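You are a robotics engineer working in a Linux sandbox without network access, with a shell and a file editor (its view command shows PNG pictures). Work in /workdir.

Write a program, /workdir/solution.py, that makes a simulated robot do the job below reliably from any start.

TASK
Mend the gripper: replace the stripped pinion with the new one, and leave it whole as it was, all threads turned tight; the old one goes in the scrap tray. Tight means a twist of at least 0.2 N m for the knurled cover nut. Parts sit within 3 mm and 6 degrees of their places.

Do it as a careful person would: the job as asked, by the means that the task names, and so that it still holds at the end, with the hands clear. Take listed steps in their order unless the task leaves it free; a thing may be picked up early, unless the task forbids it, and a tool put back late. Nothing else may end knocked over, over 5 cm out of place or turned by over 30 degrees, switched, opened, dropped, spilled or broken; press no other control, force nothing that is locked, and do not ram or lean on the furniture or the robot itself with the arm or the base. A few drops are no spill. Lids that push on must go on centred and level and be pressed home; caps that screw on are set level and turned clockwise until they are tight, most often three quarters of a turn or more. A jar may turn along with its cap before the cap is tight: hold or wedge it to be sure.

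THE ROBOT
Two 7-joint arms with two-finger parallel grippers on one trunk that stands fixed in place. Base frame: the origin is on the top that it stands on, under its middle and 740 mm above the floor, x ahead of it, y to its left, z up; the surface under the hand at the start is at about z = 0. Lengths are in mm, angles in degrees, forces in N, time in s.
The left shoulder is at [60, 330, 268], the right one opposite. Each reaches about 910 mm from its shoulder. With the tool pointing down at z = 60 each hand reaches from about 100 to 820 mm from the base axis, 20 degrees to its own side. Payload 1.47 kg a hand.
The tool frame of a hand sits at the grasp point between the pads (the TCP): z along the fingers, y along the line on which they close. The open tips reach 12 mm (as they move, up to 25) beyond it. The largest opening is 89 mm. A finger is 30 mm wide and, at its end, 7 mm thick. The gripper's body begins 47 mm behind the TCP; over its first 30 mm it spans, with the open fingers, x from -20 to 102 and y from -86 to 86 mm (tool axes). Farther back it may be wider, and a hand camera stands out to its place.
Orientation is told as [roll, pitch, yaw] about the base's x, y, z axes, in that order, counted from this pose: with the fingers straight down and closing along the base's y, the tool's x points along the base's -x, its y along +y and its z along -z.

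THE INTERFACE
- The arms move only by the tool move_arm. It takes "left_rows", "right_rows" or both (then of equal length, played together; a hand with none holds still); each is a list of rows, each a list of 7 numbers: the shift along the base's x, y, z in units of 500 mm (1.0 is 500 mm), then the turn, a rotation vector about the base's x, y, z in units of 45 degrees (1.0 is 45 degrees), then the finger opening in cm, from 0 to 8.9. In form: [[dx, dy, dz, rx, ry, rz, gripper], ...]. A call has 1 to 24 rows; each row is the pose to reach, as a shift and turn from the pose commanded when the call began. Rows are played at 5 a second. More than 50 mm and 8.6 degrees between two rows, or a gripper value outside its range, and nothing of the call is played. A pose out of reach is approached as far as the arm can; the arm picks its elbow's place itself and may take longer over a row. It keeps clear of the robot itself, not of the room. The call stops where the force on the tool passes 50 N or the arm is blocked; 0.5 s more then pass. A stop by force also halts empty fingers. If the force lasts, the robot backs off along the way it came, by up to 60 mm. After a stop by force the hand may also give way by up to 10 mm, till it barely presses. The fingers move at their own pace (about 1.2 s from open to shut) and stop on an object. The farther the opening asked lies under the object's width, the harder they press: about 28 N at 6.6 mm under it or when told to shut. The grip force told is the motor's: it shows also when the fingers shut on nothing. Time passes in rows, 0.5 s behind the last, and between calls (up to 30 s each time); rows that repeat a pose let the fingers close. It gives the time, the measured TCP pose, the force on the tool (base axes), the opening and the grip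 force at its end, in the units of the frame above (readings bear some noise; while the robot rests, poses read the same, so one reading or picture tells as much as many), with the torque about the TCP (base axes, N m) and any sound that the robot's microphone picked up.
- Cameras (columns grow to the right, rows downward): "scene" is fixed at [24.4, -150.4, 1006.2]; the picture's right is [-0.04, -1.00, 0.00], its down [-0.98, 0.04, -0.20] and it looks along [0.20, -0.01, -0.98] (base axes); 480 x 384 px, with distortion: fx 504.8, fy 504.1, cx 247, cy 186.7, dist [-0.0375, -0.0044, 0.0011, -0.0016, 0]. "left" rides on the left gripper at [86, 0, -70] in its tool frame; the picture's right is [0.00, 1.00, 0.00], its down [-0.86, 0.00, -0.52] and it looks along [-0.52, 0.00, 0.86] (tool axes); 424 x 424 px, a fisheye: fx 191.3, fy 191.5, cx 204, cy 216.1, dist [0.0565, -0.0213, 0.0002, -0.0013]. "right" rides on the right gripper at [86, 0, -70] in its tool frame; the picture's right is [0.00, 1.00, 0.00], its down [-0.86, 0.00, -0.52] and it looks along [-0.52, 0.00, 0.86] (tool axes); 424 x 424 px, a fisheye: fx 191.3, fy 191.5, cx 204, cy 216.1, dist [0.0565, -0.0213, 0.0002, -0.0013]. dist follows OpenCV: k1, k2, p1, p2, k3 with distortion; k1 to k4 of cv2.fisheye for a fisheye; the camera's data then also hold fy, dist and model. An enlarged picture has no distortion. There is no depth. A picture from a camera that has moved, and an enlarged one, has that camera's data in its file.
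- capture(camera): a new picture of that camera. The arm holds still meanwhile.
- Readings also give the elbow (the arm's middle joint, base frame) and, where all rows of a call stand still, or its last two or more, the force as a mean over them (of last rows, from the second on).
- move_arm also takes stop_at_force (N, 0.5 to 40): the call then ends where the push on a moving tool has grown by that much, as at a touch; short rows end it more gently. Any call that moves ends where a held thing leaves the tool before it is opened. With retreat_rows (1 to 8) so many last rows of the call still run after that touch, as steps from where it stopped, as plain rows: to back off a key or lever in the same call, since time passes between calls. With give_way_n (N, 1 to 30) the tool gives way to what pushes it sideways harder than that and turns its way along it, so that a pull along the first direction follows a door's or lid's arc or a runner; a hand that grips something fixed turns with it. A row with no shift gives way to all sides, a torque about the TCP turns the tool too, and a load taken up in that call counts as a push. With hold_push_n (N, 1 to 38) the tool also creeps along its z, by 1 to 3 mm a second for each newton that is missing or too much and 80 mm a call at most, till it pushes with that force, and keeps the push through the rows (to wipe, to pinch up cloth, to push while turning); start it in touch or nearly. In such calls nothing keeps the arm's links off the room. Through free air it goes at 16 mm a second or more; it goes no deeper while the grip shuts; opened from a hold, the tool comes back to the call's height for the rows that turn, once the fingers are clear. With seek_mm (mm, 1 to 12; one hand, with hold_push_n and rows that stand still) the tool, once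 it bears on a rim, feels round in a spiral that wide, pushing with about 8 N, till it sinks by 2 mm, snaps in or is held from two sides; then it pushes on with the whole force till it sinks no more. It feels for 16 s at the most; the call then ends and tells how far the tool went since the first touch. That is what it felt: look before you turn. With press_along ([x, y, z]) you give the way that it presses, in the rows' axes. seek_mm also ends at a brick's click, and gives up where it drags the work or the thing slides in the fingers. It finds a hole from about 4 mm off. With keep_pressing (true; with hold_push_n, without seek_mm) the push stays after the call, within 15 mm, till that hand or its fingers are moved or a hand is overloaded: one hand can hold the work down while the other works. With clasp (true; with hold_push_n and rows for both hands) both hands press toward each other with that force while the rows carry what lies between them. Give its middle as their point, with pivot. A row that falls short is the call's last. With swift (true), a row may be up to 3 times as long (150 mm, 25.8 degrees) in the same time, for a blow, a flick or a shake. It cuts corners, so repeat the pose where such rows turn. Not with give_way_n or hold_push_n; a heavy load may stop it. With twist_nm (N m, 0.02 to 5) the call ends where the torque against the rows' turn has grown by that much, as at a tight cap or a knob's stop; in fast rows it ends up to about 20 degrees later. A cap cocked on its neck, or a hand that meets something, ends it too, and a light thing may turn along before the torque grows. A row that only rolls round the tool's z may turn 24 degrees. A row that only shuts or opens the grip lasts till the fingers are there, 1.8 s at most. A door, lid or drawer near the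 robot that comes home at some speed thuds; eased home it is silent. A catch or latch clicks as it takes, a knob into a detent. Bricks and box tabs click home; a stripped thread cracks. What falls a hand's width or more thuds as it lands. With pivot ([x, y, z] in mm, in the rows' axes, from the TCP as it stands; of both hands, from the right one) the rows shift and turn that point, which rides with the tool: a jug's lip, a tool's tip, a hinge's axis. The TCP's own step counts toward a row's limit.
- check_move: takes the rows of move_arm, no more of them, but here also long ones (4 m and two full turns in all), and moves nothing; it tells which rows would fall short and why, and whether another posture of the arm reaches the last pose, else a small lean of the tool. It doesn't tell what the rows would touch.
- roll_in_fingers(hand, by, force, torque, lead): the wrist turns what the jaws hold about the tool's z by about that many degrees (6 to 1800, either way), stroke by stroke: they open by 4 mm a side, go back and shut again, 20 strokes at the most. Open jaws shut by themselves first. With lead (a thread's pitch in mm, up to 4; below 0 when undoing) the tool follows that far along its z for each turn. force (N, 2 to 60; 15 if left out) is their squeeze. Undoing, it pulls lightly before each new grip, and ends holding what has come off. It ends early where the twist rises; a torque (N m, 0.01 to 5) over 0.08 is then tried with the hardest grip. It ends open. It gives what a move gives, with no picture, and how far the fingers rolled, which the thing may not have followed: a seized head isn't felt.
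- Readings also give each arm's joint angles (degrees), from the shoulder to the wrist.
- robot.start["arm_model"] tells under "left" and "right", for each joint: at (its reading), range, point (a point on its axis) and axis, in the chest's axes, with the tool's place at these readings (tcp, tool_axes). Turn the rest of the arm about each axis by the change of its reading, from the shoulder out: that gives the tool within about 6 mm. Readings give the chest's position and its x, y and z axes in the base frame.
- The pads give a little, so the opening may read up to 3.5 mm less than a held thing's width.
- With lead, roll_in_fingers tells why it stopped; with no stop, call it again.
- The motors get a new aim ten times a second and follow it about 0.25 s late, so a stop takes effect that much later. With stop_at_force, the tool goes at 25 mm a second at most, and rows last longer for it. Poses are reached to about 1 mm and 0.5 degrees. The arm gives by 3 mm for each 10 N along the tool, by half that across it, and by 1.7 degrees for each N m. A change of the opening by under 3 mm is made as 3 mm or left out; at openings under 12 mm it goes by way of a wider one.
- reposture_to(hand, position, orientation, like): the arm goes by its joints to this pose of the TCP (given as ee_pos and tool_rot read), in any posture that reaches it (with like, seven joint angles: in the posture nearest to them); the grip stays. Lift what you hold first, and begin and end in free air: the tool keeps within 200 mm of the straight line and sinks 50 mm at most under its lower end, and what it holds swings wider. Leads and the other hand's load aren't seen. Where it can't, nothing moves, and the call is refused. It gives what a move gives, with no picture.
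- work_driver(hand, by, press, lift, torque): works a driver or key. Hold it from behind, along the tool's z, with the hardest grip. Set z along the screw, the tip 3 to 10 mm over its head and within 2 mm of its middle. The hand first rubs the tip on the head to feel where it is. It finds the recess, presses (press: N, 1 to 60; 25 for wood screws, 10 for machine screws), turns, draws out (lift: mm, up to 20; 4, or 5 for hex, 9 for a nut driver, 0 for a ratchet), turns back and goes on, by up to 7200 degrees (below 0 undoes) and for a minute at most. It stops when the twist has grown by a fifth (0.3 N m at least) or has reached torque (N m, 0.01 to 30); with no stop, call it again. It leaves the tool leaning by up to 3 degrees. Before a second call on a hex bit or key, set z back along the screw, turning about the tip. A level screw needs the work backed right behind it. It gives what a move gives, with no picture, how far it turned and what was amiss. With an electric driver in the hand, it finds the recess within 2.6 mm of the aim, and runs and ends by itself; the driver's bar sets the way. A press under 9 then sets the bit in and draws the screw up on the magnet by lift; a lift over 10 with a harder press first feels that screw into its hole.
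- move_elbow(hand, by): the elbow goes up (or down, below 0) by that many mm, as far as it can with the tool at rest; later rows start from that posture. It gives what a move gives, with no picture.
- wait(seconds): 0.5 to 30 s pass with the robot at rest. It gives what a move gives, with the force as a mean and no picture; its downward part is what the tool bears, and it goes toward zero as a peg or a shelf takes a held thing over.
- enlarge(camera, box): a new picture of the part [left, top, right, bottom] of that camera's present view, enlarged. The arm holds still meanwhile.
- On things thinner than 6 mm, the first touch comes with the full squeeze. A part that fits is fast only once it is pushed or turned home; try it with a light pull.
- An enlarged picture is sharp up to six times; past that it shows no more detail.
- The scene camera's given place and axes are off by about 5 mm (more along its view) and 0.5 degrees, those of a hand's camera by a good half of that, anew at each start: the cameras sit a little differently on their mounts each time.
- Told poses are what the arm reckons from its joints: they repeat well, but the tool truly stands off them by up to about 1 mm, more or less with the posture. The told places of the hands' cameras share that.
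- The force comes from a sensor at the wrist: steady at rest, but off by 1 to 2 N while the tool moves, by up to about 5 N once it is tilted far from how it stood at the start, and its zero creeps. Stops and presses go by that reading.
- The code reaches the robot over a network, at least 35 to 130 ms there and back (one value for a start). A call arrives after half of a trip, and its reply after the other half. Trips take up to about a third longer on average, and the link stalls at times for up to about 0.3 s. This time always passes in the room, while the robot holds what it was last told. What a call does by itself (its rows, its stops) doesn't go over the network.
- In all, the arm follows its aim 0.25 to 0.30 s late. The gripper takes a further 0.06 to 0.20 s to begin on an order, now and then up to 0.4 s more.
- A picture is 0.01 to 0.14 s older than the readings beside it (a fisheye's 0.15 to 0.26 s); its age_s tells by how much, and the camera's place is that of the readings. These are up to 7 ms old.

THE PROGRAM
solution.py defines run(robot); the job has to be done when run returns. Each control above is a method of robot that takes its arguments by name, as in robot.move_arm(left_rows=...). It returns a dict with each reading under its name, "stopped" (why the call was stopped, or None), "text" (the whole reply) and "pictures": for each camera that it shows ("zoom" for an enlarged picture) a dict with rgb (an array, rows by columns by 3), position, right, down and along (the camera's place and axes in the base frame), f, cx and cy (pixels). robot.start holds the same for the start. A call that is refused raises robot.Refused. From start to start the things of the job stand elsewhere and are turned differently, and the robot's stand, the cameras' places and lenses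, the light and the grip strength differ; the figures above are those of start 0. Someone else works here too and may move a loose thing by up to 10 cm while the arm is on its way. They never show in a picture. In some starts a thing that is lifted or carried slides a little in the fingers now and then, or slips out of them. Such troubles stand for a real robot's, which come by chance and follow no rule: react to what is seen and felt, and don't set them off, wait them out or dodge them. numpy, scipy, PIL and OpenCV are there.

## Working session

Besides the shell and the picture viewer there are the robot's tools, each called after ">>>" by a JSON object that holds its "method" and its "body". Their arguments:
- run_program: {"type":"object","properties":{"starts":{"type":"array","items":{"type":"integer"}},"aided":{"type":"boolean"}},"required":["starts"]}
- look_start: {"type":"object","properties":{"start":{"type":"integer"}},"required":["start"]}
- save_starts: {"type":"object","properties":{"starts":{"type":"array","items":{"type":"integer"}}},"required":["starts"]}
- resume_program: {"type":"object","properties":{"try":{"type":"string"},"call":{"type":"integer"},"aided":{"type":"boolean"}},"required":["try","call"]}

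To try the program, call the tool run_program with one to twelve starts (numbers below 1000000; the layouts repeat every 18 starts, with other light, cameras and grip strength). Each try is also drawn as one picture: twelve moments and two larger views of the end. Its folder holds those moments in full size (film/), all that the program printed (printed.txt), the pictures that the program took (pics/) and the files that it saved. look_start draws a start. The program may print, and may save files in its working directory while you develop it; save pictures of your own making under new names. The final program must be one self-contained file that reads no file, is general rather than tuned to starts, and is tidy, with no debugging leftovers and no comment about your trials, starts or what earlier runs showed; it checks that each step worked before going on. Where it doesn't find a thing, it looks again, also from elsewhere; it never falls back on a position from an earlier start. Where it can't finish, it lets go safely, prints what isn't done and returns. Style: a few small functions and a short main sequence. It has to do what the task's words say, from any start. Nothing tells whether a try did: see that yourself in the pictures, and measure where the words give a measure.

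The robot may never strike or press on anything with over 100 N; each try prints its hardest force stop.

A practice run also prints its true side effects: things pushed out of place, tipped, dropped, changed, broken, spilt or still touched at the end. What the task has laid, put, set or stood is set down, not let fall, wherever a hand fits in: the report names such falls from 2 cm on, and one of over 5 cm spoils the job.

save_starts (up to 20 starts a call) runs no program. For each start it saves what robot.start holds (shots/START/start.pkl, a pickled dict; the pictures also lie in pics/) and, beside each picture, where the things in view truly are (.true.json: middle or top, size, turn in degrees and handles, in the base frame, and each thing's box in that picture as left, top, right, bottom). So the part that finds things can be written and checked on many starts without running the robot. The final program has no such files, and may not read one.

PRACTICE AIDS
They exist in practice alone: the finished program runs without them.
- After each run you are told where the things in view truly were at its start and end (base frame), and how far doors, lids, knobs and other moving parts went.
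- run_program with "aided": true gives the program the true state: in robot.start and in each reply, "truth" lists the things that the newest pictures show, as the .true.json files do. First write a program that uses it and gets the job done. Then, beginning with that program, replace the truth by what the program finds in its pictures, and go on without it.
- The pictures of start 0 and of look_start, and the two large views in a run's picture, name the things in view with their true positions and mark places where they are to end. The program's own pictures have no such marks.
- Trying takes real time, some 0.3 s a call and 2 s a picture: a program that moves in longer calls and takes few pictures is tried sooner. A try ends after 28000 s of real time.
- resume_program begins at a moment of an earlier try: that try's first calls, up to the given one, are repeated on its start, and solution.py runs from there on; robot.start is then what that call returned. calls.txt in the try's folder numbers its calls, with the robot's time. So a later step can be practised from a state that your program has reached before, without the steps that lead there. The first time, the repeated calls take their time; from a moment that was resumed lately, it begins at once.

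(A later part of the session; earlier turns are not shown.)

```bash
cd /workdir/dev; wc -l src/*.py; cat build.py; cat src/a_head.py
```

```text
  222 src/a_head.py
  255 src/b_see.py
  373 src/c_hand.py
  517 src/d_job.py
  101 src/z_dev.py
 1468 total
import sys, glob
final = 'final' in sys.argv
opt = dict(a.split('=') for a in sys.argv[1:] if '=' in a)
text = ''.join(open(f).read() for f in sorted(glob.glob('/workdir/dev/src/[a-y]_*.py')))
if final:
    text = ''.join(l for l in text.splitlines(True) if not l.rstrip().endswith('#DEV')).rstrip() + '\n'
else:
    text += open('/workdir/dev/src/z_dev.py').read().replace('__DROP__', opt.get('drop', '0')).replace('__SEED__', opt.get('seed', '0'))
compile(text, 'solution.py', 'exec')
open('/workdir/solution.py', 'w').write(text); print(len(text.splitlines()), 'lines')
"""Mend the rack gripper: nuts off, cover off, change the pinion, cover on, nuts tight.

Lengths are in mm, angles in degrees, forces in N and twists in N m. The gripper that is being
mended is called the gearbox here, to tell it from the robot's own hands. A part's place is the
middle of its top face; its yaw is that of a hand that grips it, the fingers closing along its y.
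"""
from contextlib import suppress
from dataclasses import dataclass, replace
from itertools import chain, combinations, islice, product

import cv2
import numpy as np
from scipy.ndimage import gaussian_filter1d, maximum_filter1d
from scipy.optimize import differential_evolution, least_squares
from scipy.spatial.transform import Rotation

UP = np.array([0.0, 0.0, 1.0])
FLAT = np.array([1.0, 1.0, 0.0])


class Trouble(Exception):
    """A step did not work out."""


class NoWay(Trouble):
    """The hand cannot get there."""


class Slipped(Trouble):
    """The part is no longer in the fingers."""


# ---------------------------------------------------------------- geometry

def wrap(angle, period=360.0):
    return (angle + period / 2) % period - period / 2


def heading(vector):
    return np.degrees(np.arctan2(vector[1], vector[0]))


def turned(yaw):
    return Rotation.from_euler('z', yaw, degrees=True)


def pitched(lean):
    return Rotation.from_euler('y', lean, degrees=True)


def span(a, b):
    """Distance between two places, seen from above."""
    return np.linalg.norm((np.asarray(a, float) - b)[..., :2], axis=-1)


def at_height(place, z):
    return place * FLAT + z * UP


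def grid(centre, half, cell):
    """A level square of points round the centre."""
    line = np.arange(-round(half / cell), round(half / cell) + 1) * cell
    x, y = np.meshgrid(line, line, indexing='ij')
    return centre + np.stack([x, y, 0 * x], axis=-1)


@dataclass
class Pose:
    place: np.ndarray
    turn: Rotation

    @property
    def yaw(self):
        return heading(self.turn.apply([1, 0, 0]))

    @property
    def tilt(self):
        return np.degrees(np.arccos(np.clip(self.turn.apply(UP)[2], -1, 1)))

    def inverse(self):
        return Pose(-self.turn.inv().apply(self.place), self.turn.inv())

    def __call__(self, points):
        return np.asarray(points, float) @ self.turn.as_matrix().T + self.place

    def __mul__(self, other):
        return Pose(self(other.place), self.turn * other.turn)


def level(place, yaw=0.0):
    return Pose(np.array(place, float), turned(yaw))


def leaning(lean):
    return Pose(np.zeros(3), pitched(lean))


@dataclass
class Box:
    pose: Pose
    half: tuple

    def distance(self, points):
        return np.linalg.norm(np.maximum(abs(self.pose.inverse()(points)) - self.half, 0), axis=-1)

    def points(self):
        """A lattice that fills the box, finer in a small one."""
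        cell = 7 if max(self.half) < 30 else max(16, min(self.half) / 1.8)
        lines = [np.linspace(-h, h, 2 + int(2 * h / cell)) for h in self.half]
        return self.pose(np.stack(np.meshgrid(*lines), axis=-1).reshape(-1, 3))

    def corners(self):
        """The corners of the box or, if it is square, of the cylinder in it."""
        square = self.half[0] == self.half[1]
        rim = ring(1, count=16)[:, 0] if square else np.array(list(product((-1, 1), (-1, 1), [0])))
        return self.pose(np.concatenate([rim - UP, rim + UP]) * self.half)


def boxes_at(pose, solids):
    return [Box(pose * level(middle), half) for middle, half in solids]


# ---------------------------------------------------------------- the parts

def ring(radius, z=0.0, y=0.0, count=32):
    """Edge points of a circle. Like every outline: rows of a point and the direction across the edge."""
    out = turned(np.arange(count) * 360 / count).apply([1, 0, 0])
    return np.stack([out * radius + [0, y, z], out], axis=1)


def edge(start, end, count):
    points = np.linspace(start, end, 2 * count + 1)[1::2]
    across = np.cross(np.subtract(end, start), UP) / span(end, start)
    return np.stack([points, np.tile(across, (count, 1))], axis=1)


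def repeated(outline, count):
    return np.concatenate([outline @ turned(k * 360 / count).as_matrix().T for k in range(count)])


@dataclass(eq=False)
class Kind:
    name: str
    tint: tuple          # lowest and highest log(red / green) and log(green / blue), the table's being zero
    outline: np.ndarray
    shaded: np.ndarray   # its outline in the shade of the fingers
    solids: list         # middles and half sizes of the boxes that hold it, from its foot up
    grip: float          # height of the TCP over its top
    period: float        # it looks the same after this turn
    entry: float         # how far it slides onto its shaft or studs

    @property
    def bulk(self):
        """Its widest solid."""
        return max(self.solids, key=lambda solid: solid[1])

    @property
    def half(self):
        return self.bulk[1]

    @property
    def height(self):
        return self.solids[0][1][2] - self.solids[0][0][2]


@dataclass(eq=False)
class Part:
    kind: Kind
    seat: Pose           # where it rests on the gearbox
    pose: Pose           # where it was last seen; None if it has not been

    @property
    def handle(self):
        """The box by which it is gripped: the upper one or, if it has toppled, the widest."""
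        return boxes_at(self.pose, [self.kind.solids[-1] if self.pose.tilt < 40 else self.kind.bulk])[0]

    @property
    def width(self):
        return 2 * self.handle.half[0]


STUD_OFFSET = 47         # the two studs, from the gearbox's middle along its y
COVER_TOP = 101          # top of the cover's boss and of the tight nuts; the gearbox's pose is counted here
PINION_TOP = 96
RACK_HEIGHT = 10
THREAD_TURNS = 6
THREAD_PITCH = 1.0
TIGHT = 0.22             # the twist that a nut has to withstand
TOO_TIGHT = 0.4
GEARBOX_SOLIDS = [((0, 0, -60.5), (92, 33, 40.5)), ((0, 0, -60.5), (22, 58, 40.5)), ((0, 0, -97), (52, 62, 4)),
                  ((61, 0, 9.5), (11, 15, 29.5)), ((-61, 0, 9.5), (11, 15, 29.5)),
                  *(((0, y, -13), (4, 4, 7)) for y in (-STUD_OFFSET, 0, STUD_OFFSET))]

NUT_EDGES = np.concatenate([ring(3.3, count=24), ring(12.75, count=48)])
COVER_EDGES = np.concatenate([
    ring(8.6), ring(12.3),
    repeated(np.concatenate([ring(3.6, -15, STUD_OFFSET, 12), edge((24, -58, -15), (24, 58, -15), 16),
                             edge((-24, 58, -15), (24, 58, -15), 8)]), 2)])
TEETH = repeated(np.concatenate([edge((15.5, 1.55, -16), (18, 0.6, -16), 2), edge((15.5, -1.55, -16), (18, -0.6, -16), 2),
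                                 edge((13.4, 2.2, -16), (13.2, 3.1, -16), 1)]), 16)

NUT = Kind('nut', ((0.03, 0.35), (0.42, 2.0)), NUT_EDGES, np.concatenate([ring(3.3, count=24), ring(12.6, count=48)]),
           [((0, 0, -13), (8, 8, 2)), ((0, 0, -5.5), (13, 13, 5.5))], 14.5, 1, 3)
COVER = Kind('cover', ((-2.0, -1.5), (-0.3, -0.2)), COVER_EDGES, COVER_EDGES,
             [((0, 0, -17.5), (24, 58, 2.5)), ((0, 0, -7.5), (13, 13, 7.5))], 12, 180, 15)
NEW_PINION = Kind('new pinion', ((-0.02, 0.022), (0.07, 0.12)),
                  np.concatenate([ring(4.2, -0.2), ring(8.05, -0.8), TEETH]), np.concatenate([ring(4.65), ring(7.25), TEETH]),
                  [((0, 0, -21), (18, 18, 5)), ((0, 0, -8), (8, 8, 8))], 11.5, 22.5, 19)
OLD_PINION = replace(NEW_PINION, name='stripped pinion', tint=((0.08, 0.2), (0.35, 0.6)))
CLOSED = replace(COVER, name='closed gearbox', outline=np.concatenate([
    COVER_EDGES[abs(COVER_EDGES[:, 0, 1]) < 32], repeated(NUT_EDGES + [[0, STUD_OFFSET, 0], [0, 0, 0]], 2)]))
GOOD_FIT = 0.42

TRAY_TINT = ((0.35, -0.15), (2.0, 0.25))
TRAY_HALF = (50, 65, 14)
TRAY_FLOOR = 4
PAPER_TINT = ((-0.02, 0.04), (0.1, 0.16))
LEAFLET_HALF = (30, 210, 149)    # with the prop behind its sheet
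LEAFLET_LEAN = 27
LEAFLET_DEPTH = 90               # how far its prop reaches back from its middle
```

```bash
cd /workdir/dev; cat src/b_see.py
```

```text
# ---------------------------------------------------------------- pictures

def camera_axes(pic):
    return np.column_stack([pic['right'], pic['down'], pic['along']])


def remounted(pic, mount):
    """The picture with its camera shifted and turned by the six numbers of mount, in its own axes."""
    axes = camera_axes(pic)
    right, down, along = (axes @ Rotation.from_rotvec(mount[3:], degrees=True).as_matrix()).T
    return dict(pic, position=pic['position'] + axes @ mount[:3], right=right, down=down, along=along)


def project(pic, points):
    """Column and row at which the picture shows points of the base frame."""
    x, y, z = np.moveaxis((points - pic['position']) @ camera_axes(pic), -1, 0)
    k = pic.get('dist')
    if pic.get('model') == 'fisheye':
        radius = np.hypot(x, y) + 1e-9
        angle = np.arctan2(radius, z)
        scale = angle * np.polyval([*k[::-1], 1], angle ** 2) / radius
        x, y = x * scale, y * scale
    else:
        x, y = x / np.maximum(z, 1), y / np.maximum(z, 1)
        if k is not None:
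            r2 = np.minimum(x * x + y * y, 1)
            scale = np.polyval([k[4], k[1], k[0], 1], r2)
            x, y = (x * scale + 2 * k[2] * x * y + k[3] * (r2 + 2 * x * x),
                    y * scale + 2 * k[3] * x * y + k[2] * (r2 + 2 * y * y))
    return np.stack([pic['cx'] + pic['f'] * x, pic['cy'] + pic.get('fy', pic['f']) * y], axis=-1)


def sample(image, pixels):
    """The image's values at a two-dimensional array of pixels; NaN outside it."""
    return cv2.remap(image, pixels.astype(np.float32), None, cv2.INTER_LINEAR, borderValue=(np.nan,) * 4)


def log_colour(pic, blur):
    return np.log(cv2.GaussianBlur(pic['rgb'].astype(np.float32), (0, 0), blur) + 10)


def pixels_per_mm(pic, place):
    return pic['f'] / np.linalg.norm(place - pic['position'])


def commonest(tints):
    warmth = np.nan_to_num(tints.sum(axis=1), nan=9)
    counts, edges = np.histogram(warmth, 160, (-0.4, 0.4))
    near = abs(warmth - edges[gaussian_filter1d(counts, 2).argmax()]) < 0.02
    return np.median(tints[near], axis=0) if near.any() else np.zeros(2)


class TopView:
    """A picture laid on a level plane, its colours counted from the table's as this view or another shows it."""

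    def __init__(self, pic, centre, half=500, cell=2.0, table=None):
        self.points, self.cell, self.eye = grid(centre, half, cell), cell, pic['position']
        colour = sample(log_colour(pic, 0.7), project(pic, self.points))
        sight = self.points - self.eye
        colour[sight @ pic['along'] < 0.45 * np.linalg.norm(sight, axis=-1)] = np.nan
        tint = colour[..., :2] - colour[..., 1:]
        self.table = commonest(tint.reshape(-1, 2)) if table is None else table
        self.tint = tint - self.table

    def cells(self, points):
        """Column and row at which the view shows points off its plane."""
        sight, corner = points - self.eye, self.points[0, 0]
        return (self.eye + sight * (corner - self.eye)[2] / sight[..., 2:] - corner)[..., 1::-1] / self.cell

    def mask(self, tint):
        return ((self.tint > tint[0]) & (self.tint < tint[1])).all(axis=-1)

    def hulls(self, tint, thinnest=8):
        """The convex outlines of the patches of that tint, the largest first."""
        size = round(thinnest / self.cell) | 1
        brush = cv2.getStructuringElement(cv2.MORPH_ELLIPSE, (size, size))
        mask = cv2.morphologyEx(self.mask(tint).astype(np.uint8), cv2.MORPH_OPEN, brush)
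        contours = cv2.findContours(mask, cv2.RETR_EXTERNAL, cv2.CHAIN_APPROX_SIMPLE)[0]
        hulls = [cv2.convexHull(contour)[:, 0] for contour in sorted(contours, key=cv2.contourArea, reverse=True)]
        return [self.points[hull[:, 1], hull[:, 0], :2].astype(np.float32) for hull in hulls]

    def patches(self, tint, half, least, most):
        """Poses, with y along the long side, of the patches of that tint whose size is within these factors."""
        found = []
        for hull in self.hulls(tint):
            middle, sides, angle = cv2.minAreaRect(hull)
            factors = np.sort(sides) / 2 / half[:2]
            if least < factors.min() and factors.max() < most:
                found.append(level([*middle, self.points[0, 0, 2]], angle + 90 * (sides[0] > sides[1])))
        return found


def spot_gearbox(pic, centre):
    """Rough pose of the closed gearbox: two nuts at their distance with the cover between them."""
    view = TopView(pic, at_height(centre, COVER_TOP))
    covered = view.points[view.mask(COVER.tint)]
    nuts = [pose.place for pose in view.patches(NUT.tint, NUT.half, 0.5, 1.6)]
    for a, b in combinations(nuts, 2):
        middle = (a + b) / 2
        if abs(span(a, b) - 2 * STUD_OFFSET) < 10 and (span(covered, middle) < 25).sum() * view.cell ** 2 > 700:
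            return level(middle, heading(b - a) + 90)
    return None


def spot_tray(pic, centre):
    view = TopView(pic, at_height(centre, 2 * TRAY_HALF[2] - 4))
    for pose in view.patches(TRAY_TINT, TRAY_HALF, 0.85, 1.25):
        return Box(level(at_height(pose.place, TRAY_HALF[2]), pose.yaw), TRAY_HALF)
    return None


def spot_leaflet(pic, centre):
    """The standing leaflet, from the edge of its sheet that rests on the table."""
    for hull in TopView(pic, at_height(centre, 0), half=600).hulls(PAPER_TINT)[:1]:
        corners = np.pad(cv2.approxPolyDP(hull, 15, True)[:, 0], ((0, 0), (0, 1)))
        sides = [(a, b) for a, b in zip(corners, np.roll(corners, -1, axis=0))
                 if abs(span(a, b) - 2 * LEAFLET_HALF[1]) < 50]
        for a, b in sorted(sides, key=lambda side: span((side[0] + side[1]) / 2, pic['position']))[:1]:
            back = np.cross(b - a, UP)
            foot = level((a + b) / 2, heading(back * np.sign(back @ (corners.mean(axis=0) - a))))
            return Box(foot * leaning(LEAFLET_LEAN) * level([LEAFLET_HALF[0], 0, LEAFLET_HALF[2]]), LEAFLET_HALF)
    return None


def image_normals(pic, outline, pose):
    """Unit vectors across the outline's edges as they lie in the picture."""
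    points, across = outline[:, 0], outline[:, 1]
    along = project(pic, pose(points + 0.1 * np.cross(across, UP))) - project(pic, pose(points))
    return along[:, ::-1] * [1, -1] / np.linalg.norm(along, axis=1, keepdims=True)


def best_match(pic, outline, poses, shifts, blur):
    """Of all poses and shifts, the one at which the outline lies best on edges, and how well (up to 1)."""
    pixels = max(0.8, blur * pixels_per_mm(pic, poses[0].place))
    down, right = np.gradient(log_colour(pic, pixels) * pixels, axis=(0, 1))
    best = (-1.0, poses[0])
    for pose in poses:
        at = project(pic, pose(outline[:, 0]) + shifts[:, None])
        gx, gy = sample(right, at), sample(down, at)
        nx, ny = image_normals(pic, outline, pose).T[..., None]
        across, along = np.linalg.norm(gx * nx + gy * ny, axis=-1), np.linalg.norm(gy * nx - gx * ny, axis=-1)
        scores = np.nan_to_num((across - along) / (across + along + 0.03)).mean(axis=1)
        if scores.max() > best[0]:
            best = (scores.max(), Pose(pose.place + shifts[scores.argmax()], pose.turn))
    return best[1], best[0]


def edge_pixels(pic, outline, pose, band):
    """For each point of the outline, the pixel of the sharpest edge within the band and its weight."""
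    offsets = np.linspace(-band - 0.3, band + 0.3, 41)
    at = project(pic, pose(outline[:, None, 0] + outline[:, None, 1] * offsets[:, None]))
    profiles = gaussian_filter1d(sample(log_colour(pic, 1.0), at), 1.5, axis=1, order=1)
    contrast = np.nan_to_num(np.linalg.norm(profiles, axis=-1)) / (offsets[1] - offsets[0])
    peak = (contrast * (abs(offsets) <= band)).argmax(axis=1)
    rows = np.arange(len(outline))
    strength = contrast[rows, peak]
    crest = (strength >= contrast[rows, peak - 1]) & (strength >= contrast[rows, peak + 1])
    return at[rows, peak], crest * strength / (strength + 0.1)


def misses(pic, outline, pose, edges):
    """How far, in mm, each point of the outline lies from its edge in the picture."""
    pixels, weights = edges
    error = (project(pic, pose(outline[:, 0])) - pixels) * image_normals(pic, outline, pose)
    return error.sum(axis=1) * weights / pixels_per_mm(pic, pose.place)


def fit_outline(pic, outline, pose, doubt):
    """The pose near the given one that fits the edges; doubt is how far its x, y, z and yaw may be off."""
    def moved(change):
        return Pose(pose.place + change[:3], turned(change[3]) * pose.turn)

    def residuals(change, edges):
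        return np.append(np.arcsinh(misses(pic, outline, moved(change), edges) / 0.08), change / doubt)

    change = np.zeros(4)
    for band in (1.2, 0.7, 0.45):
        change = least_squares(residuals, change, args=(edge_pixels(pic, outline, moved(change), band),)).x
    return moved(change)


def in_sight(pic, points, boxes):
    """Which of the points no box hides from the camera."""
    probes = points + (pic['position'] - points) * np.linspace(0, 0.9, 60)[:, None, None]
    return np.all([box.distance(probes).min(axis=0) > 0 for box in boxes], axis=0)


def measure(pic, kind, guess, reach, depth=0.0, swing=0.0, hiders=()):
    """A part's pose and how well it fits, sought within reach (level), depth (in height) and swing (in yaw)."""
    core = Box(guess * level(kind.solids[-1][0]), 0.9 * np.array(kind.solids[-1][1]))
    outline = kind.outline[in_sight(pic, guess(kind.outline[:, 0]), [core, *hiders])]
    sight = guess.place - pic['position']
    step = max(0.6, reach / 12)
    heights = np.linspace(-depth, depth, 1 + 2 * int(np.ceil(depth / 2)))
    shifts = (grid(np.zeros(3), reach, step).reshape(-1, 1, 3) + heights[:, None] * sight / sight[2]).reshape(-1, 3)
    yaws = np.linspace(-swing, swing, 1 + 2 * int(np.ceil(swing * kind.half[1] / 50)))
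    pose, _ = best_match(pic, outline, [guess * level(np.zeros(3), yaw) for yaw in yaws], shifts, step / 2)
    pose = fit_outline(pic, outline, pose, np.array([3, 3, 3 if depth else 0.001, 3 if swing else 0.001]))
    pose, score = best_match(pic, outline, [pose], np.zeros((1, 3)), 0.25)
    dev_fit(pic, kind, guess, pose, score, outline, dict(reach=reach, depth=depth, swing=swing, hiders=hiders))  #DEV
    return pose, score


def overlaps(views, masks, pieces):
    """For each view, the area of the convex pieces' silhouette and how much of it lies on the mask."""
    for view, mask in zip(views, masks):
        canvas = np.zeros_like(mask)
        for corners in pieces:
            cv2.fillConvexPoly(canvas, cv2.convexHull((16 * view.cells(corners)).astype(np.int32)), 1, shift=4)
        yield cv2.countNonZero(canvas), cv2.countNonZero(canvas & mask)


def lying_pose(views, kind, places):
    """The pose, any way up and near one of the places, in which a part best covers its colour; None if it is not there."""
    masks = [view.mask(kind.tint).astype(np.uint8) for view in views]
    votes = sum(np.sqrt(np.nan_to_num(sample(cv2.GaussianBlur(mask.astype(np.float32), (0, 0), kind.half[0] / 2 / view.cell),
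                                             view.cells(places[:len(places) // 64 * 64].reshape(-1, 64, 3)))))
                for view, mask in zip(views, masks))
    pieces = [box.corners() for box in boxes_at(level(np.zeros(3)), kind.solids)]

    def pose(numbers):
        return Pose(places[votes.argmax()] + numbers[:3], Rotation.from_euler('ZYZ', numbers[3:], degrees=True)) * level(
            np.negative(kind.bulk[0]))

    def misfit(numbers):
        return sum(0.4 * area - on for area, on in overlaps(views, masks, list(map(pose(numbers), pieces))))

    bounds = [(-0.8 * kind.half[1], 0.8 * kind.half[1])] * 3 + [(-200, 200), (0, 180), (-100, 100)]
    best = differential_evolution(misfit, bounds, popsize=15, maxiter=90, tol=0.002, polish=False, seed=1).x
    shares = sorted(on / max(area, 1) for area, on in overlaps(views, masks, list(map(pose(best), pieces))))
    dev_lying(views, masks, kind, pose(best), shares, places)  #DEV
    return pose(best) if shares[-2] > 0.6 else None


def calibrate(pics, rough):
    """The hand camera's true mounting and the gearbox's pose, from views of it at several yaws."""
    fits = [measure(pic, CLOSED, rough, reach=10, depth=6, swing=2) for pic in pics]
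    views = [(pic, edge_pixels(pic, CLOSED.outline, pose, 0.5))
             for pic, (pose, score) in zip(pics, fits) if score > GOOD_FIT]
    if len(views) < 3:
        raise Trouble('the gearbox does not show clearly from close by')

    def gearbox(numbers):
        return level(rough.place + [*numbers[6:8], 0], rough.yaw + numbers[8])

    def residuals(numbers, scale):
        errors = [misses(remounted(pic, numbers[:6]), CLOSED.outline, gearbox(numbers), edges) for pic, edges in views]
        return np.append(np.arcsinh(np.concatenate(errors) / scale), numbers[:6] / [2, 2, 2, 0.2, 0.2, 0.2])

    numbers = np.zeros(9)
    for scale in (2.0, 0.25):
        numbers = least_squares(residuals, numbers, args=(scale,)).x
    return numbers[:6], gearbox(numbers)
```

```bash
cd /workdir/dev; cat src/c_hand.py
```

```text
# ---------------------------------------------------------------- the robot

WRIST = 155              # the wrist turns this far to either side
REACH = (175, 690)       # from the shoulder, with the fingers down
STRETCH = 380            # nearer than this to the shoulder, the elbow swings out backward
LOW = 40                 # parts are carried this high over the table
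CRUISE = 200             # the hand passes over the gearbox at this height
HIGH = 330               # and over everything at this one
LEANS = range(-30, 61, 10)   # the hand can lean this far over the table, its camera down or up
IN_REACH, NO_POSTURE = 'every row is in reach', 'no clear posture'    # verdicts of check_move
TRIES = 5
STROKES = 16             # of the wrist on one nut, at the most
FIRST_TURN = 35          # after this turn a nut has taken its thread


class Hand:
    """One arm. A stop is its x, y, z, its yaw, counted as the wrist winds, and its lean about the closing line."""

    def __init__(self, robot, side):
        self.robot, self.side, self.sign = robot, side, 1 if side == 'left' else -1
        self.shoulder = FLAT * np.add(robot.start['arm_model'][side]['point'][0], robot.start['chest position'])
        self.mount = np.zeros(6)     # correction of its camera's place
        self.slack = 13              # room left beside a part that it reaches for
        self.load = None             # the part in the fingers
        self.hold = None             # that part's pose in the hand
        self.read(robot.start)
        self.opening = min(self.width, 89)
        self.first_pose = self.pose

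    def read(self, reply):
        angles = reply[self.side + '_tool_rot']
        self.pose = Pose(np.array(reply[self.side + '_ee_pos']), Rotation.from_euler('xyz', angles, degrees=True))
        self.joints = reply[self.side + '_joint angles']
        self.stop = self.stop_at(self.pose, self.sign * self.joints[6])
        self.width = reply[self.side + '_width']
        self.twist = reply[self.side + '_wrist_torque'][2]
        if self.load and self.width < self.load.width - 6:
            part, self.load = self.load, None
            below = level(at_height(self.pose.place, part.kind.height), (self.pose * self.hold).yaw)
            part.pose = part.seat if span(self.pose.place, part.seat.place) < 15 else below
            dev_log('SLIPPED', part.kind.name, self.stop)  #DEV
            raise Slipped(f'the {part.kind.name} slipped out of the fingers')
        return reply

    def easy_yaw(self, place):
        """The yaw at which the wrist is in the middle of its range."""
        return heading(place[:3] - self.shoulder) + 180

    def winding(self, stop):
        return stop[3] - self.easy_yaw(stop)

    def stop_at(self, pose, winding=0.0):
        near = self.easy_yaw(pose.place) + winding
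        lean = -np.degrees(np.arcsin(pose.turn.apply([1, 0, 0])[2]))
        return np.array([*pose.place, near + wrap(pose.yaw - near), round(lean, -1)])

    def stop_for(self, pose):
        """The stop, wound like the present one, at which the held part has that pose."""
        return self.stop_at(pose * self.hold.inverse(), self.winding(self.stop))

    def reaches(self, places, margin=0):
        distance = span(places, self.shoulder)
        return (distance > REACH[0] + margin) & (distance < REACH[1] - margin)

    def solids(self):
        """Fingers, their links, the camera, its counterpart, the gripper's body and the wrist."""
        pad = (self.width if self.load else self.opening) / 2
        return [((0, pad + 6.5, 0), (15, 6.5, 25)), ((0, -pad - 6.5, 0), (15, 6.5, 25)),
                ((0, 0, 51), (20, pad + 42, 26)), ((-62, 0, 80), (45, 30, 33)), ((45, 0, 132), (20, 25, 26)),
                ((0, 0, 140), (40, 66, 63)), ((0, 0, 255), (110, 110, 50))]

    def body_points(self, with_load=True):
        boxes = boxes_at(level(np.zeros(3)), self.solids())
        if self.load and with_load:
            boxes += boxes_at(self.hold, self.load.kind.solids)
        return np.concatenate([box.points() for box in boxes])

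    def depth(self, lean):
        """How far the hand and its load reach under the TCP."""
        return -leaning(lean)(self.body_points())[:, 2].min()

    def rows(self, path):
        """The rows for a path. One with little turn also takes any stray tilt out of the hand."""
        changes = np.asarray(path) - self.stop
        start = self.pose if abs(changes[:, 3]).max() < 20 else pose_at(self.stop)
        rows = []
        for stop, change in zip(path, changes):
            turn = (pose_at(stop).turn * start.turn.inv()).as_rotvec(degrees=True) + 1e-9
            turn += 360 * round((change[3] - turn[2]) / 360) * np.sign(turn[2]) * turn / np.linalg.norm(turn)
            rows.append([*change[:3] / 500, *turn / 45, self.opening / 10])
        return {self.side + '_rows': np.array(rows).tolist()}

    def check(self, path):
        return self.robot.check_move(**self.rows(path))['text']

    def can_follow(self, path):
        return IN_REACH in self.check(path)

    def play(self, path, **guards):
        """Plays one call; true if one of the guards ended it."""
        reply = self.read(self.robot.move_arm(**self.rows(path), **guards))
        if reply['stopped']:
            self.rest()
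        if 'out of reach' in reply['text'] or (reply['stopped'] and not guards):
            raise Trouble(f"the {self.side} arm was held up: {reply['stopped'] or 'out of reach'}")
        return bool(reply['stopped'])

    def follow(self, *stops, step=45.0, **guards):
        path = spaced([self.stop, *stops], step, 7.5)
        return any(self.play(path[k:k + 24], **guards) for k in range(0, len(path), 24))

    def pursue(self, stops):
        """Follows a long way as far as the arm proves able to; true if that is to its end."""
        path = spaced([self.stop, *stops], 28 if self.load else 45, 7.5)
        for k in range(0, len(path), 24):
            if not self.can_follow(path[k:k + 24]):
                return False
            self.play(path[k:k + 24])
            self.straighten()
        return True

    def rise(self, height, **options):
        return self.follow(raised(self.stop, height), **options)

    def is_held_back(self):
        """Pulls upward lightly; true if what the hand grips does not come along."""
        start = self.stop[2]
        return self.rise(9, step=1.2, stop_at_force=8) or self.stop[2] < start + 4

    def roll(self, angle, pace=23.5, **guards):
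        """Turns on the spot, counter-clockwise from above, by pace degrees a row."""
        return self.play(spaced([self.stop, rolled(self.stop, angle)], 1, pace), **guards)

    def roll_room(self, direction):
        """How far the hand can turn on the spot in that direction."""
        most = WRIST - direction * self.winding(self.stop)
        for angle in np.arange(min(most, 2 * WRIST), 0, -15):
            if self.can_follow(spaced([self.stop, rolled(self.stop, direction * (angle + 4))], 1, 23.5)):
                return angle
        return 0.0

    def reposture(self, stop, like):
        self.read(self.robot.reposture_to(hand=self.side, position=stop[:3].tolist(), orientation=[0, 0, wrap(stop[3])],
                                          like=[float(angle) for angle in like]))

    def straighten(self):
        """In free air, turns a shoulder that has drifted back in line with the hand, which keeps its place."""
        if abs(self.joints[2]) > 15 and self.stop[2] > CRUISE - 5 and not self.stop[4]:
            aside = heading(self.stop[:3] - self.shoulder)
            with suppress(self.robot.Refused):
                self.reposture(self.stop, [-self.sign * aside, self.joints[1], 0, self.joints[3], 0, self.joints[5],
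                                           self.sign * self.winding(self.stop)])

    def stand(self, count=1, **options):
        self.read(self.robot.move_arm(**{self.side + '_rows': [[0, 0, 0, 0, 0, 0, self.opening / 10]] * count}, **options))

    def seek(self):
        """Presses the held part on lightly and feels round until it sinks."""
        self.stand(2, hold_push_n=5, seek_mm=4)
        self.rest()

    def fingers(self, opening):
        if abs(opening - self.opening) > 1:
            self.opening = opening
            self.stand()

    def open_for(self, part):
        self.fingers(part.width + 2 * self.slack)

    def shut_on(self, part):
        """Shuts the fingers as hard as they go; true if they stop at the part's width."""
        self.fingers(0)
        return abs(self.width - part.width) < 4

    def release(self):
        part, self.load = self.load, None
        self.open_for(part)
        pose = self.pose * self.hold
        part.pose = level(pose.place, pose.yaw)
        return part

    def rest(self):
        self.read(self.robot.wait(seconds=0.5))

    def look(self, place=None, radius=0):
        """A picture of the whole view or, enlarged, of the surroundings of a place."""
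        self.rest()
        if place is None:
            return remounted(self.robot.capture(camera=self.side)['pictures'][self.side], self.mount)
        lens, place = self.robot.start['pictures'][self.side], (self.first_pose * self.pose.inverse())(place)
        half = np.clip(radius * pixels_per_mm(lens, place), 36, 115)
        middle = np.clip(project(lens, place), half, len(lens['rgb']) - 1 - half)
        box = [int(value) for value in (*middle - half, *middle + half)]
        return remounted(self.robot.enlarge(camera=self.side, box=box)['pictures']['zoom'], self.mount)


def pose_at(stop):
    return Pose(stop[:3], turned(stop[3]) * pitched(stop[4]))


def raised(stop, height):
    return stop + [0, 0, height, 0, 0]


def rolled(stop, angle):
    return stop + [0, 0, 0, angle, 0]


def moved_to(stop, place):
    return np.append(place, stop[3:])


def with_height(stop, z):
    return raised(stop, z - stop[2])


def spaced(stops, step, turn):
    """The path through the stops, the first left out, in steps no longer than step and turn."""
    path = []
    for a, b in zip(stops, stops[1:]):
        count = max(np.linalg.norm(b[:3] - a[:3]) / step, np.linalg.norm(b[3:] - a[3:]) / turn)
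        path.extend(np.linspace(a, b, 1 + int(np.ceil(count - 1e-6)))[1:])
    return path or [stops[-1]]


class Bench:
    """What is known of the things on the table."""

    def __init__(self, robot):
        self.robot = robot
        self.hands = [Hand(robot, 'left'), Hand(robot, 'right')]
        self.worker, self.helper = self.hands
        self.posts = [Box(level(place), (60, 60, 400)) for place in [np.zeros(3)] + [h.shoulder for h in self.hands]]
        self.gearbox = self.tray = self.leaflet = None
        self.parts = []

    def list_parts(self):
        tight = [self.gearbox * level([0, y, 0]) for y in (STUD_OFFSET, -STUD_OFFSET)]
        shaft = self.gearbox * level((PINION_TOP - COVER_TOP) * UP)
        self.nuts = [Part(NUT, pose * level(THREAD_TURNS * THREAD_PITCH * UP), pose) for pose in tight]
        self.cover = Part(COVER, self.gearbox, self.gearbox)
        self.old, self.new = Part(OLD_PINION, shaft, shaft), Part(NEW_PINION, shaft, None)
        self.parts = [*self.nuts, self.cover, self.old, self.new]

    def backdrop(self):
        """All that lies behind the leaflet, where a wall may be."""
        depth = self.gearbox.inverse()(self.leaflet.pose.place)[1]
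        return Box(self.gearbox * level([0, depth + np.sign(depth) * (LEAFLET_DEPTH + 500), 0]), (2000, 500, 2000))

    def obstacles(self, but=None):
        boxes = [self.tray] if self.tray and self.tray is not but else []
        if self.leaflet:
            boxes += [self.leaflet, self.backdrop()]
        if self.gearbox:
            boxes += boxes_at(self.gearbox, GEARBOX_SOLIDS)
        for part in self.parts:
            if part.pose and part is not but and all(hand.load is not part for hand in self.hands):
                boxes += boxes_at(part.pose, part.kind.solids)
        return boxes

    def in_tray(self, place, margin=0):
        return bool(self.tray) and (abs(self.tray.pose.inverse()(place)[:2]) < np.array(TRAY_HALF[:2]) - margin).all()

    def gaps(self, hand, path, but=None, with_load=True):
        """For each obstacle, how near the hand and its load come to it on that path."""
        body = hand.body_points(with_load)
        points = np.concatenate([pose_at(stop)(body) for stop in path])
        return np.array([box.distance(points).min() for box in self.obstacles(but)] + [np.inf])

    def room(self, places):
        """How far places on the table are from everything."""
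        return np.min([box.distance(at_height(places, 10)) for box in self.obstacles() + self.posts], axis=0)

    def sightings(self, pic, part, least=0.4):
        """Where on the table the picture shows something like the part, or that share of it, the likeliest first."""
        kind = part.kind
        view = TopView(pic, at_height(self.gearbox.place, kind.height + kind.bulk[0][2]))
        hiders = [box for box in self.obstacles(but=part) + self.posts if box is not self.tray]
        found = [level(at_height(pose.place, kind.height + TRAY_FLOOR * self.in_tray(pose.place)), pose.yaw)
                 for pose in view.patches(kind.tint, kind.half, least, 1.8)
                 if in_sight(pic, pose.place[None], hiders)[0] and any(hand.reaches(pose.place) for hand in self.hands)]
        return sorted(found, key=lambda pose: span(pose.place, (part.pose or self.gearbox).place))

    def notice(self, pic):
        """Follows the tray and the loose parts if the picture shows that they have been moved."""
        self.tray = spot_tray(pic, self.gearbox.place) or self.tray
        for part in self.parts:
            if part.pose is None or (part.pose.place[2] < 50 and all(hand.load is not part for hand in self.hands)):
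                for pose in self.sightings(pic, part, 0.85 if part.pose else 0.4)[:1]:
                    if part.pose is None or 20 < span(pose.place, part.pose.place) < 130:
                        dev_log('NOTICED', part.kind.name, part.pose and part.pose.place, pose.place)  #DEV
                        part.pose = pose


def route_to(hand, goal, height, turning):
    """The way to over a stop, round the shoulder and at that height. Turning is the share of its turn at each place."""
    share = np.linspace(0, 1, len(turning))
    start, end = hand.stop[:3] - hand.shoulder, goal[:3] - hand.shoulder
    bearings = heading(start) + share * wrap(heading(end) - heading(start))
    radii = np.interp(share, [0, 1], [span(start, 0), span(end, 0)])
    places = hand.shoulder + turned(bearings).apply([1, 0, 0]) * radii[:, None]
    windings = np.interp(turning, [0, 1], [hand.winding(hand.stop), hand.winding(goal)])
    leans = np.interp(turning, [0, 1], [hand.stop[4], goal[4]])
    return list(np.column_stack([places + height * UP, bearings + 180 + windings, leans]))


def lowered(bench, hand, route):
    """The route as low as it is clear, so that a part that slips has not far to fall."""
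    def lowest(stop):
        heights = np.arange(LOW + hand.depth(stop[4]), HIGH, 9)
        return next((z for z in heights if bench.gaps(hand, [with_height(stop, z)]).min() > 9), HIGH)

    heights = maximum_filter1d([lowest(stop) for stop in route], 3)
    return [with_height(stop, z) for stop, z in zip(route, heights)]


def routes(bench, hand, goal):
    """Ways to over a stop, the low ones first, the hand turning all along, at the beginning or at the end."""
    share = np.linspace(0, 1, 17)
    turnings = (share, np.clip(8 * share, 0, 1), np.clip(8 * share - 7, 0, 1))
    if hand.load and bench.leaflet:
        ways = [lowered(bench, hand, route_to(hand, goal, HIGH, turning)) for turning in turnings]
        yield from sorted(ways, key=lambda way: round(np.mean(way, axis=0)[2] / 5))
    for height in sorted({max(height, goal[2]) for height in ((0, CRUISE, HIGH) if bench.leaflet else [HIGH])}):
        for turning in turnings:
            yield route_to(hand, goal, height, turning)


def travel(bench, hand, goals, hover=0.0, but=None):
    """Brings the hand to hover over the first of the goals that it can get down to, and returns that goal."""
    hand.straighten()
    for goal in goals:
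        if bench.gaps(hand, spaced([raised(goal, 60), goal], 15, 1), but).min() < 0.5:
            continue
        clear = (route for route in routes(bench, hand, raised(goal, hover))
                 if (bench.gaps(hand, spaced(route, 30, 15)) > np.clip(bench.gaps(hand, route[:1]) - 2, 0.5, 8)).all())
        for route in islice(clear, 4):
            verdict = hand.check([*route, goal])
            if NO_POSTURE in verdict:
                break
            if IN_REACH in verdict and hand.pursue(route) and hand.pursue([raised(goal, hover)]):
                return goal
    raise NoWay(f'the {hand.side} hand finds no way there')


def ranked(bench, hand, poses, but=None):
    """The stops for these poses of the hand: those with much room and little turning first."""
    def merit(stop):
        room = np.minimum(bench.gaps(hand, [stop, raised(stop, 30)], but), 20).sum()
        return room - 0.5 * span(stop[:3], middle) - 0.01 * abs(stop[3] - hand.stop[3]) - 0.015 * abs(hand.winding(stop))

    middle = np.mean([pose.place for pose in poses], axis=0)
    stops = [hand.stop_at(pose) for pose in poses]
    return sorted((stop for stop in stops if abs(hand.winding(stop)) < WRIST), key=merit, reverse=True)


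def any_yaw(place, step=15, first=0):
    return [level(place, first + yaw) for yaw in np.arange(0, 360, step)]


def withdraw(bench, hand):
    """Takes the hand up and away from the gearbox, to its own side."""
    bearing = heading(bench.gearbox.place - hand.shoulder)
    places = [hand.shoulder + turned(bearing + hand.sign * aside).apply([STRETCH, 0, HIGH + 70]) for aside in (70, 55, 40, 25, 10)]
    travel(bench, hand, chain.from_iterable(ranked(bench, hand, any_yaw(place, 45)) for place in places))


def park(bench, hand):
    """Puts an arm out to its side, with its shoulder turned away from the work."""
    y = hand.sign * max(430.0, hand.sign * bench.gearbox.place[1] + 300)
    hand.reposture(np.array([340, y, 500, -90 * hand.sign]), like=[70, -42, -62, 97, -38, 115, 100])
```

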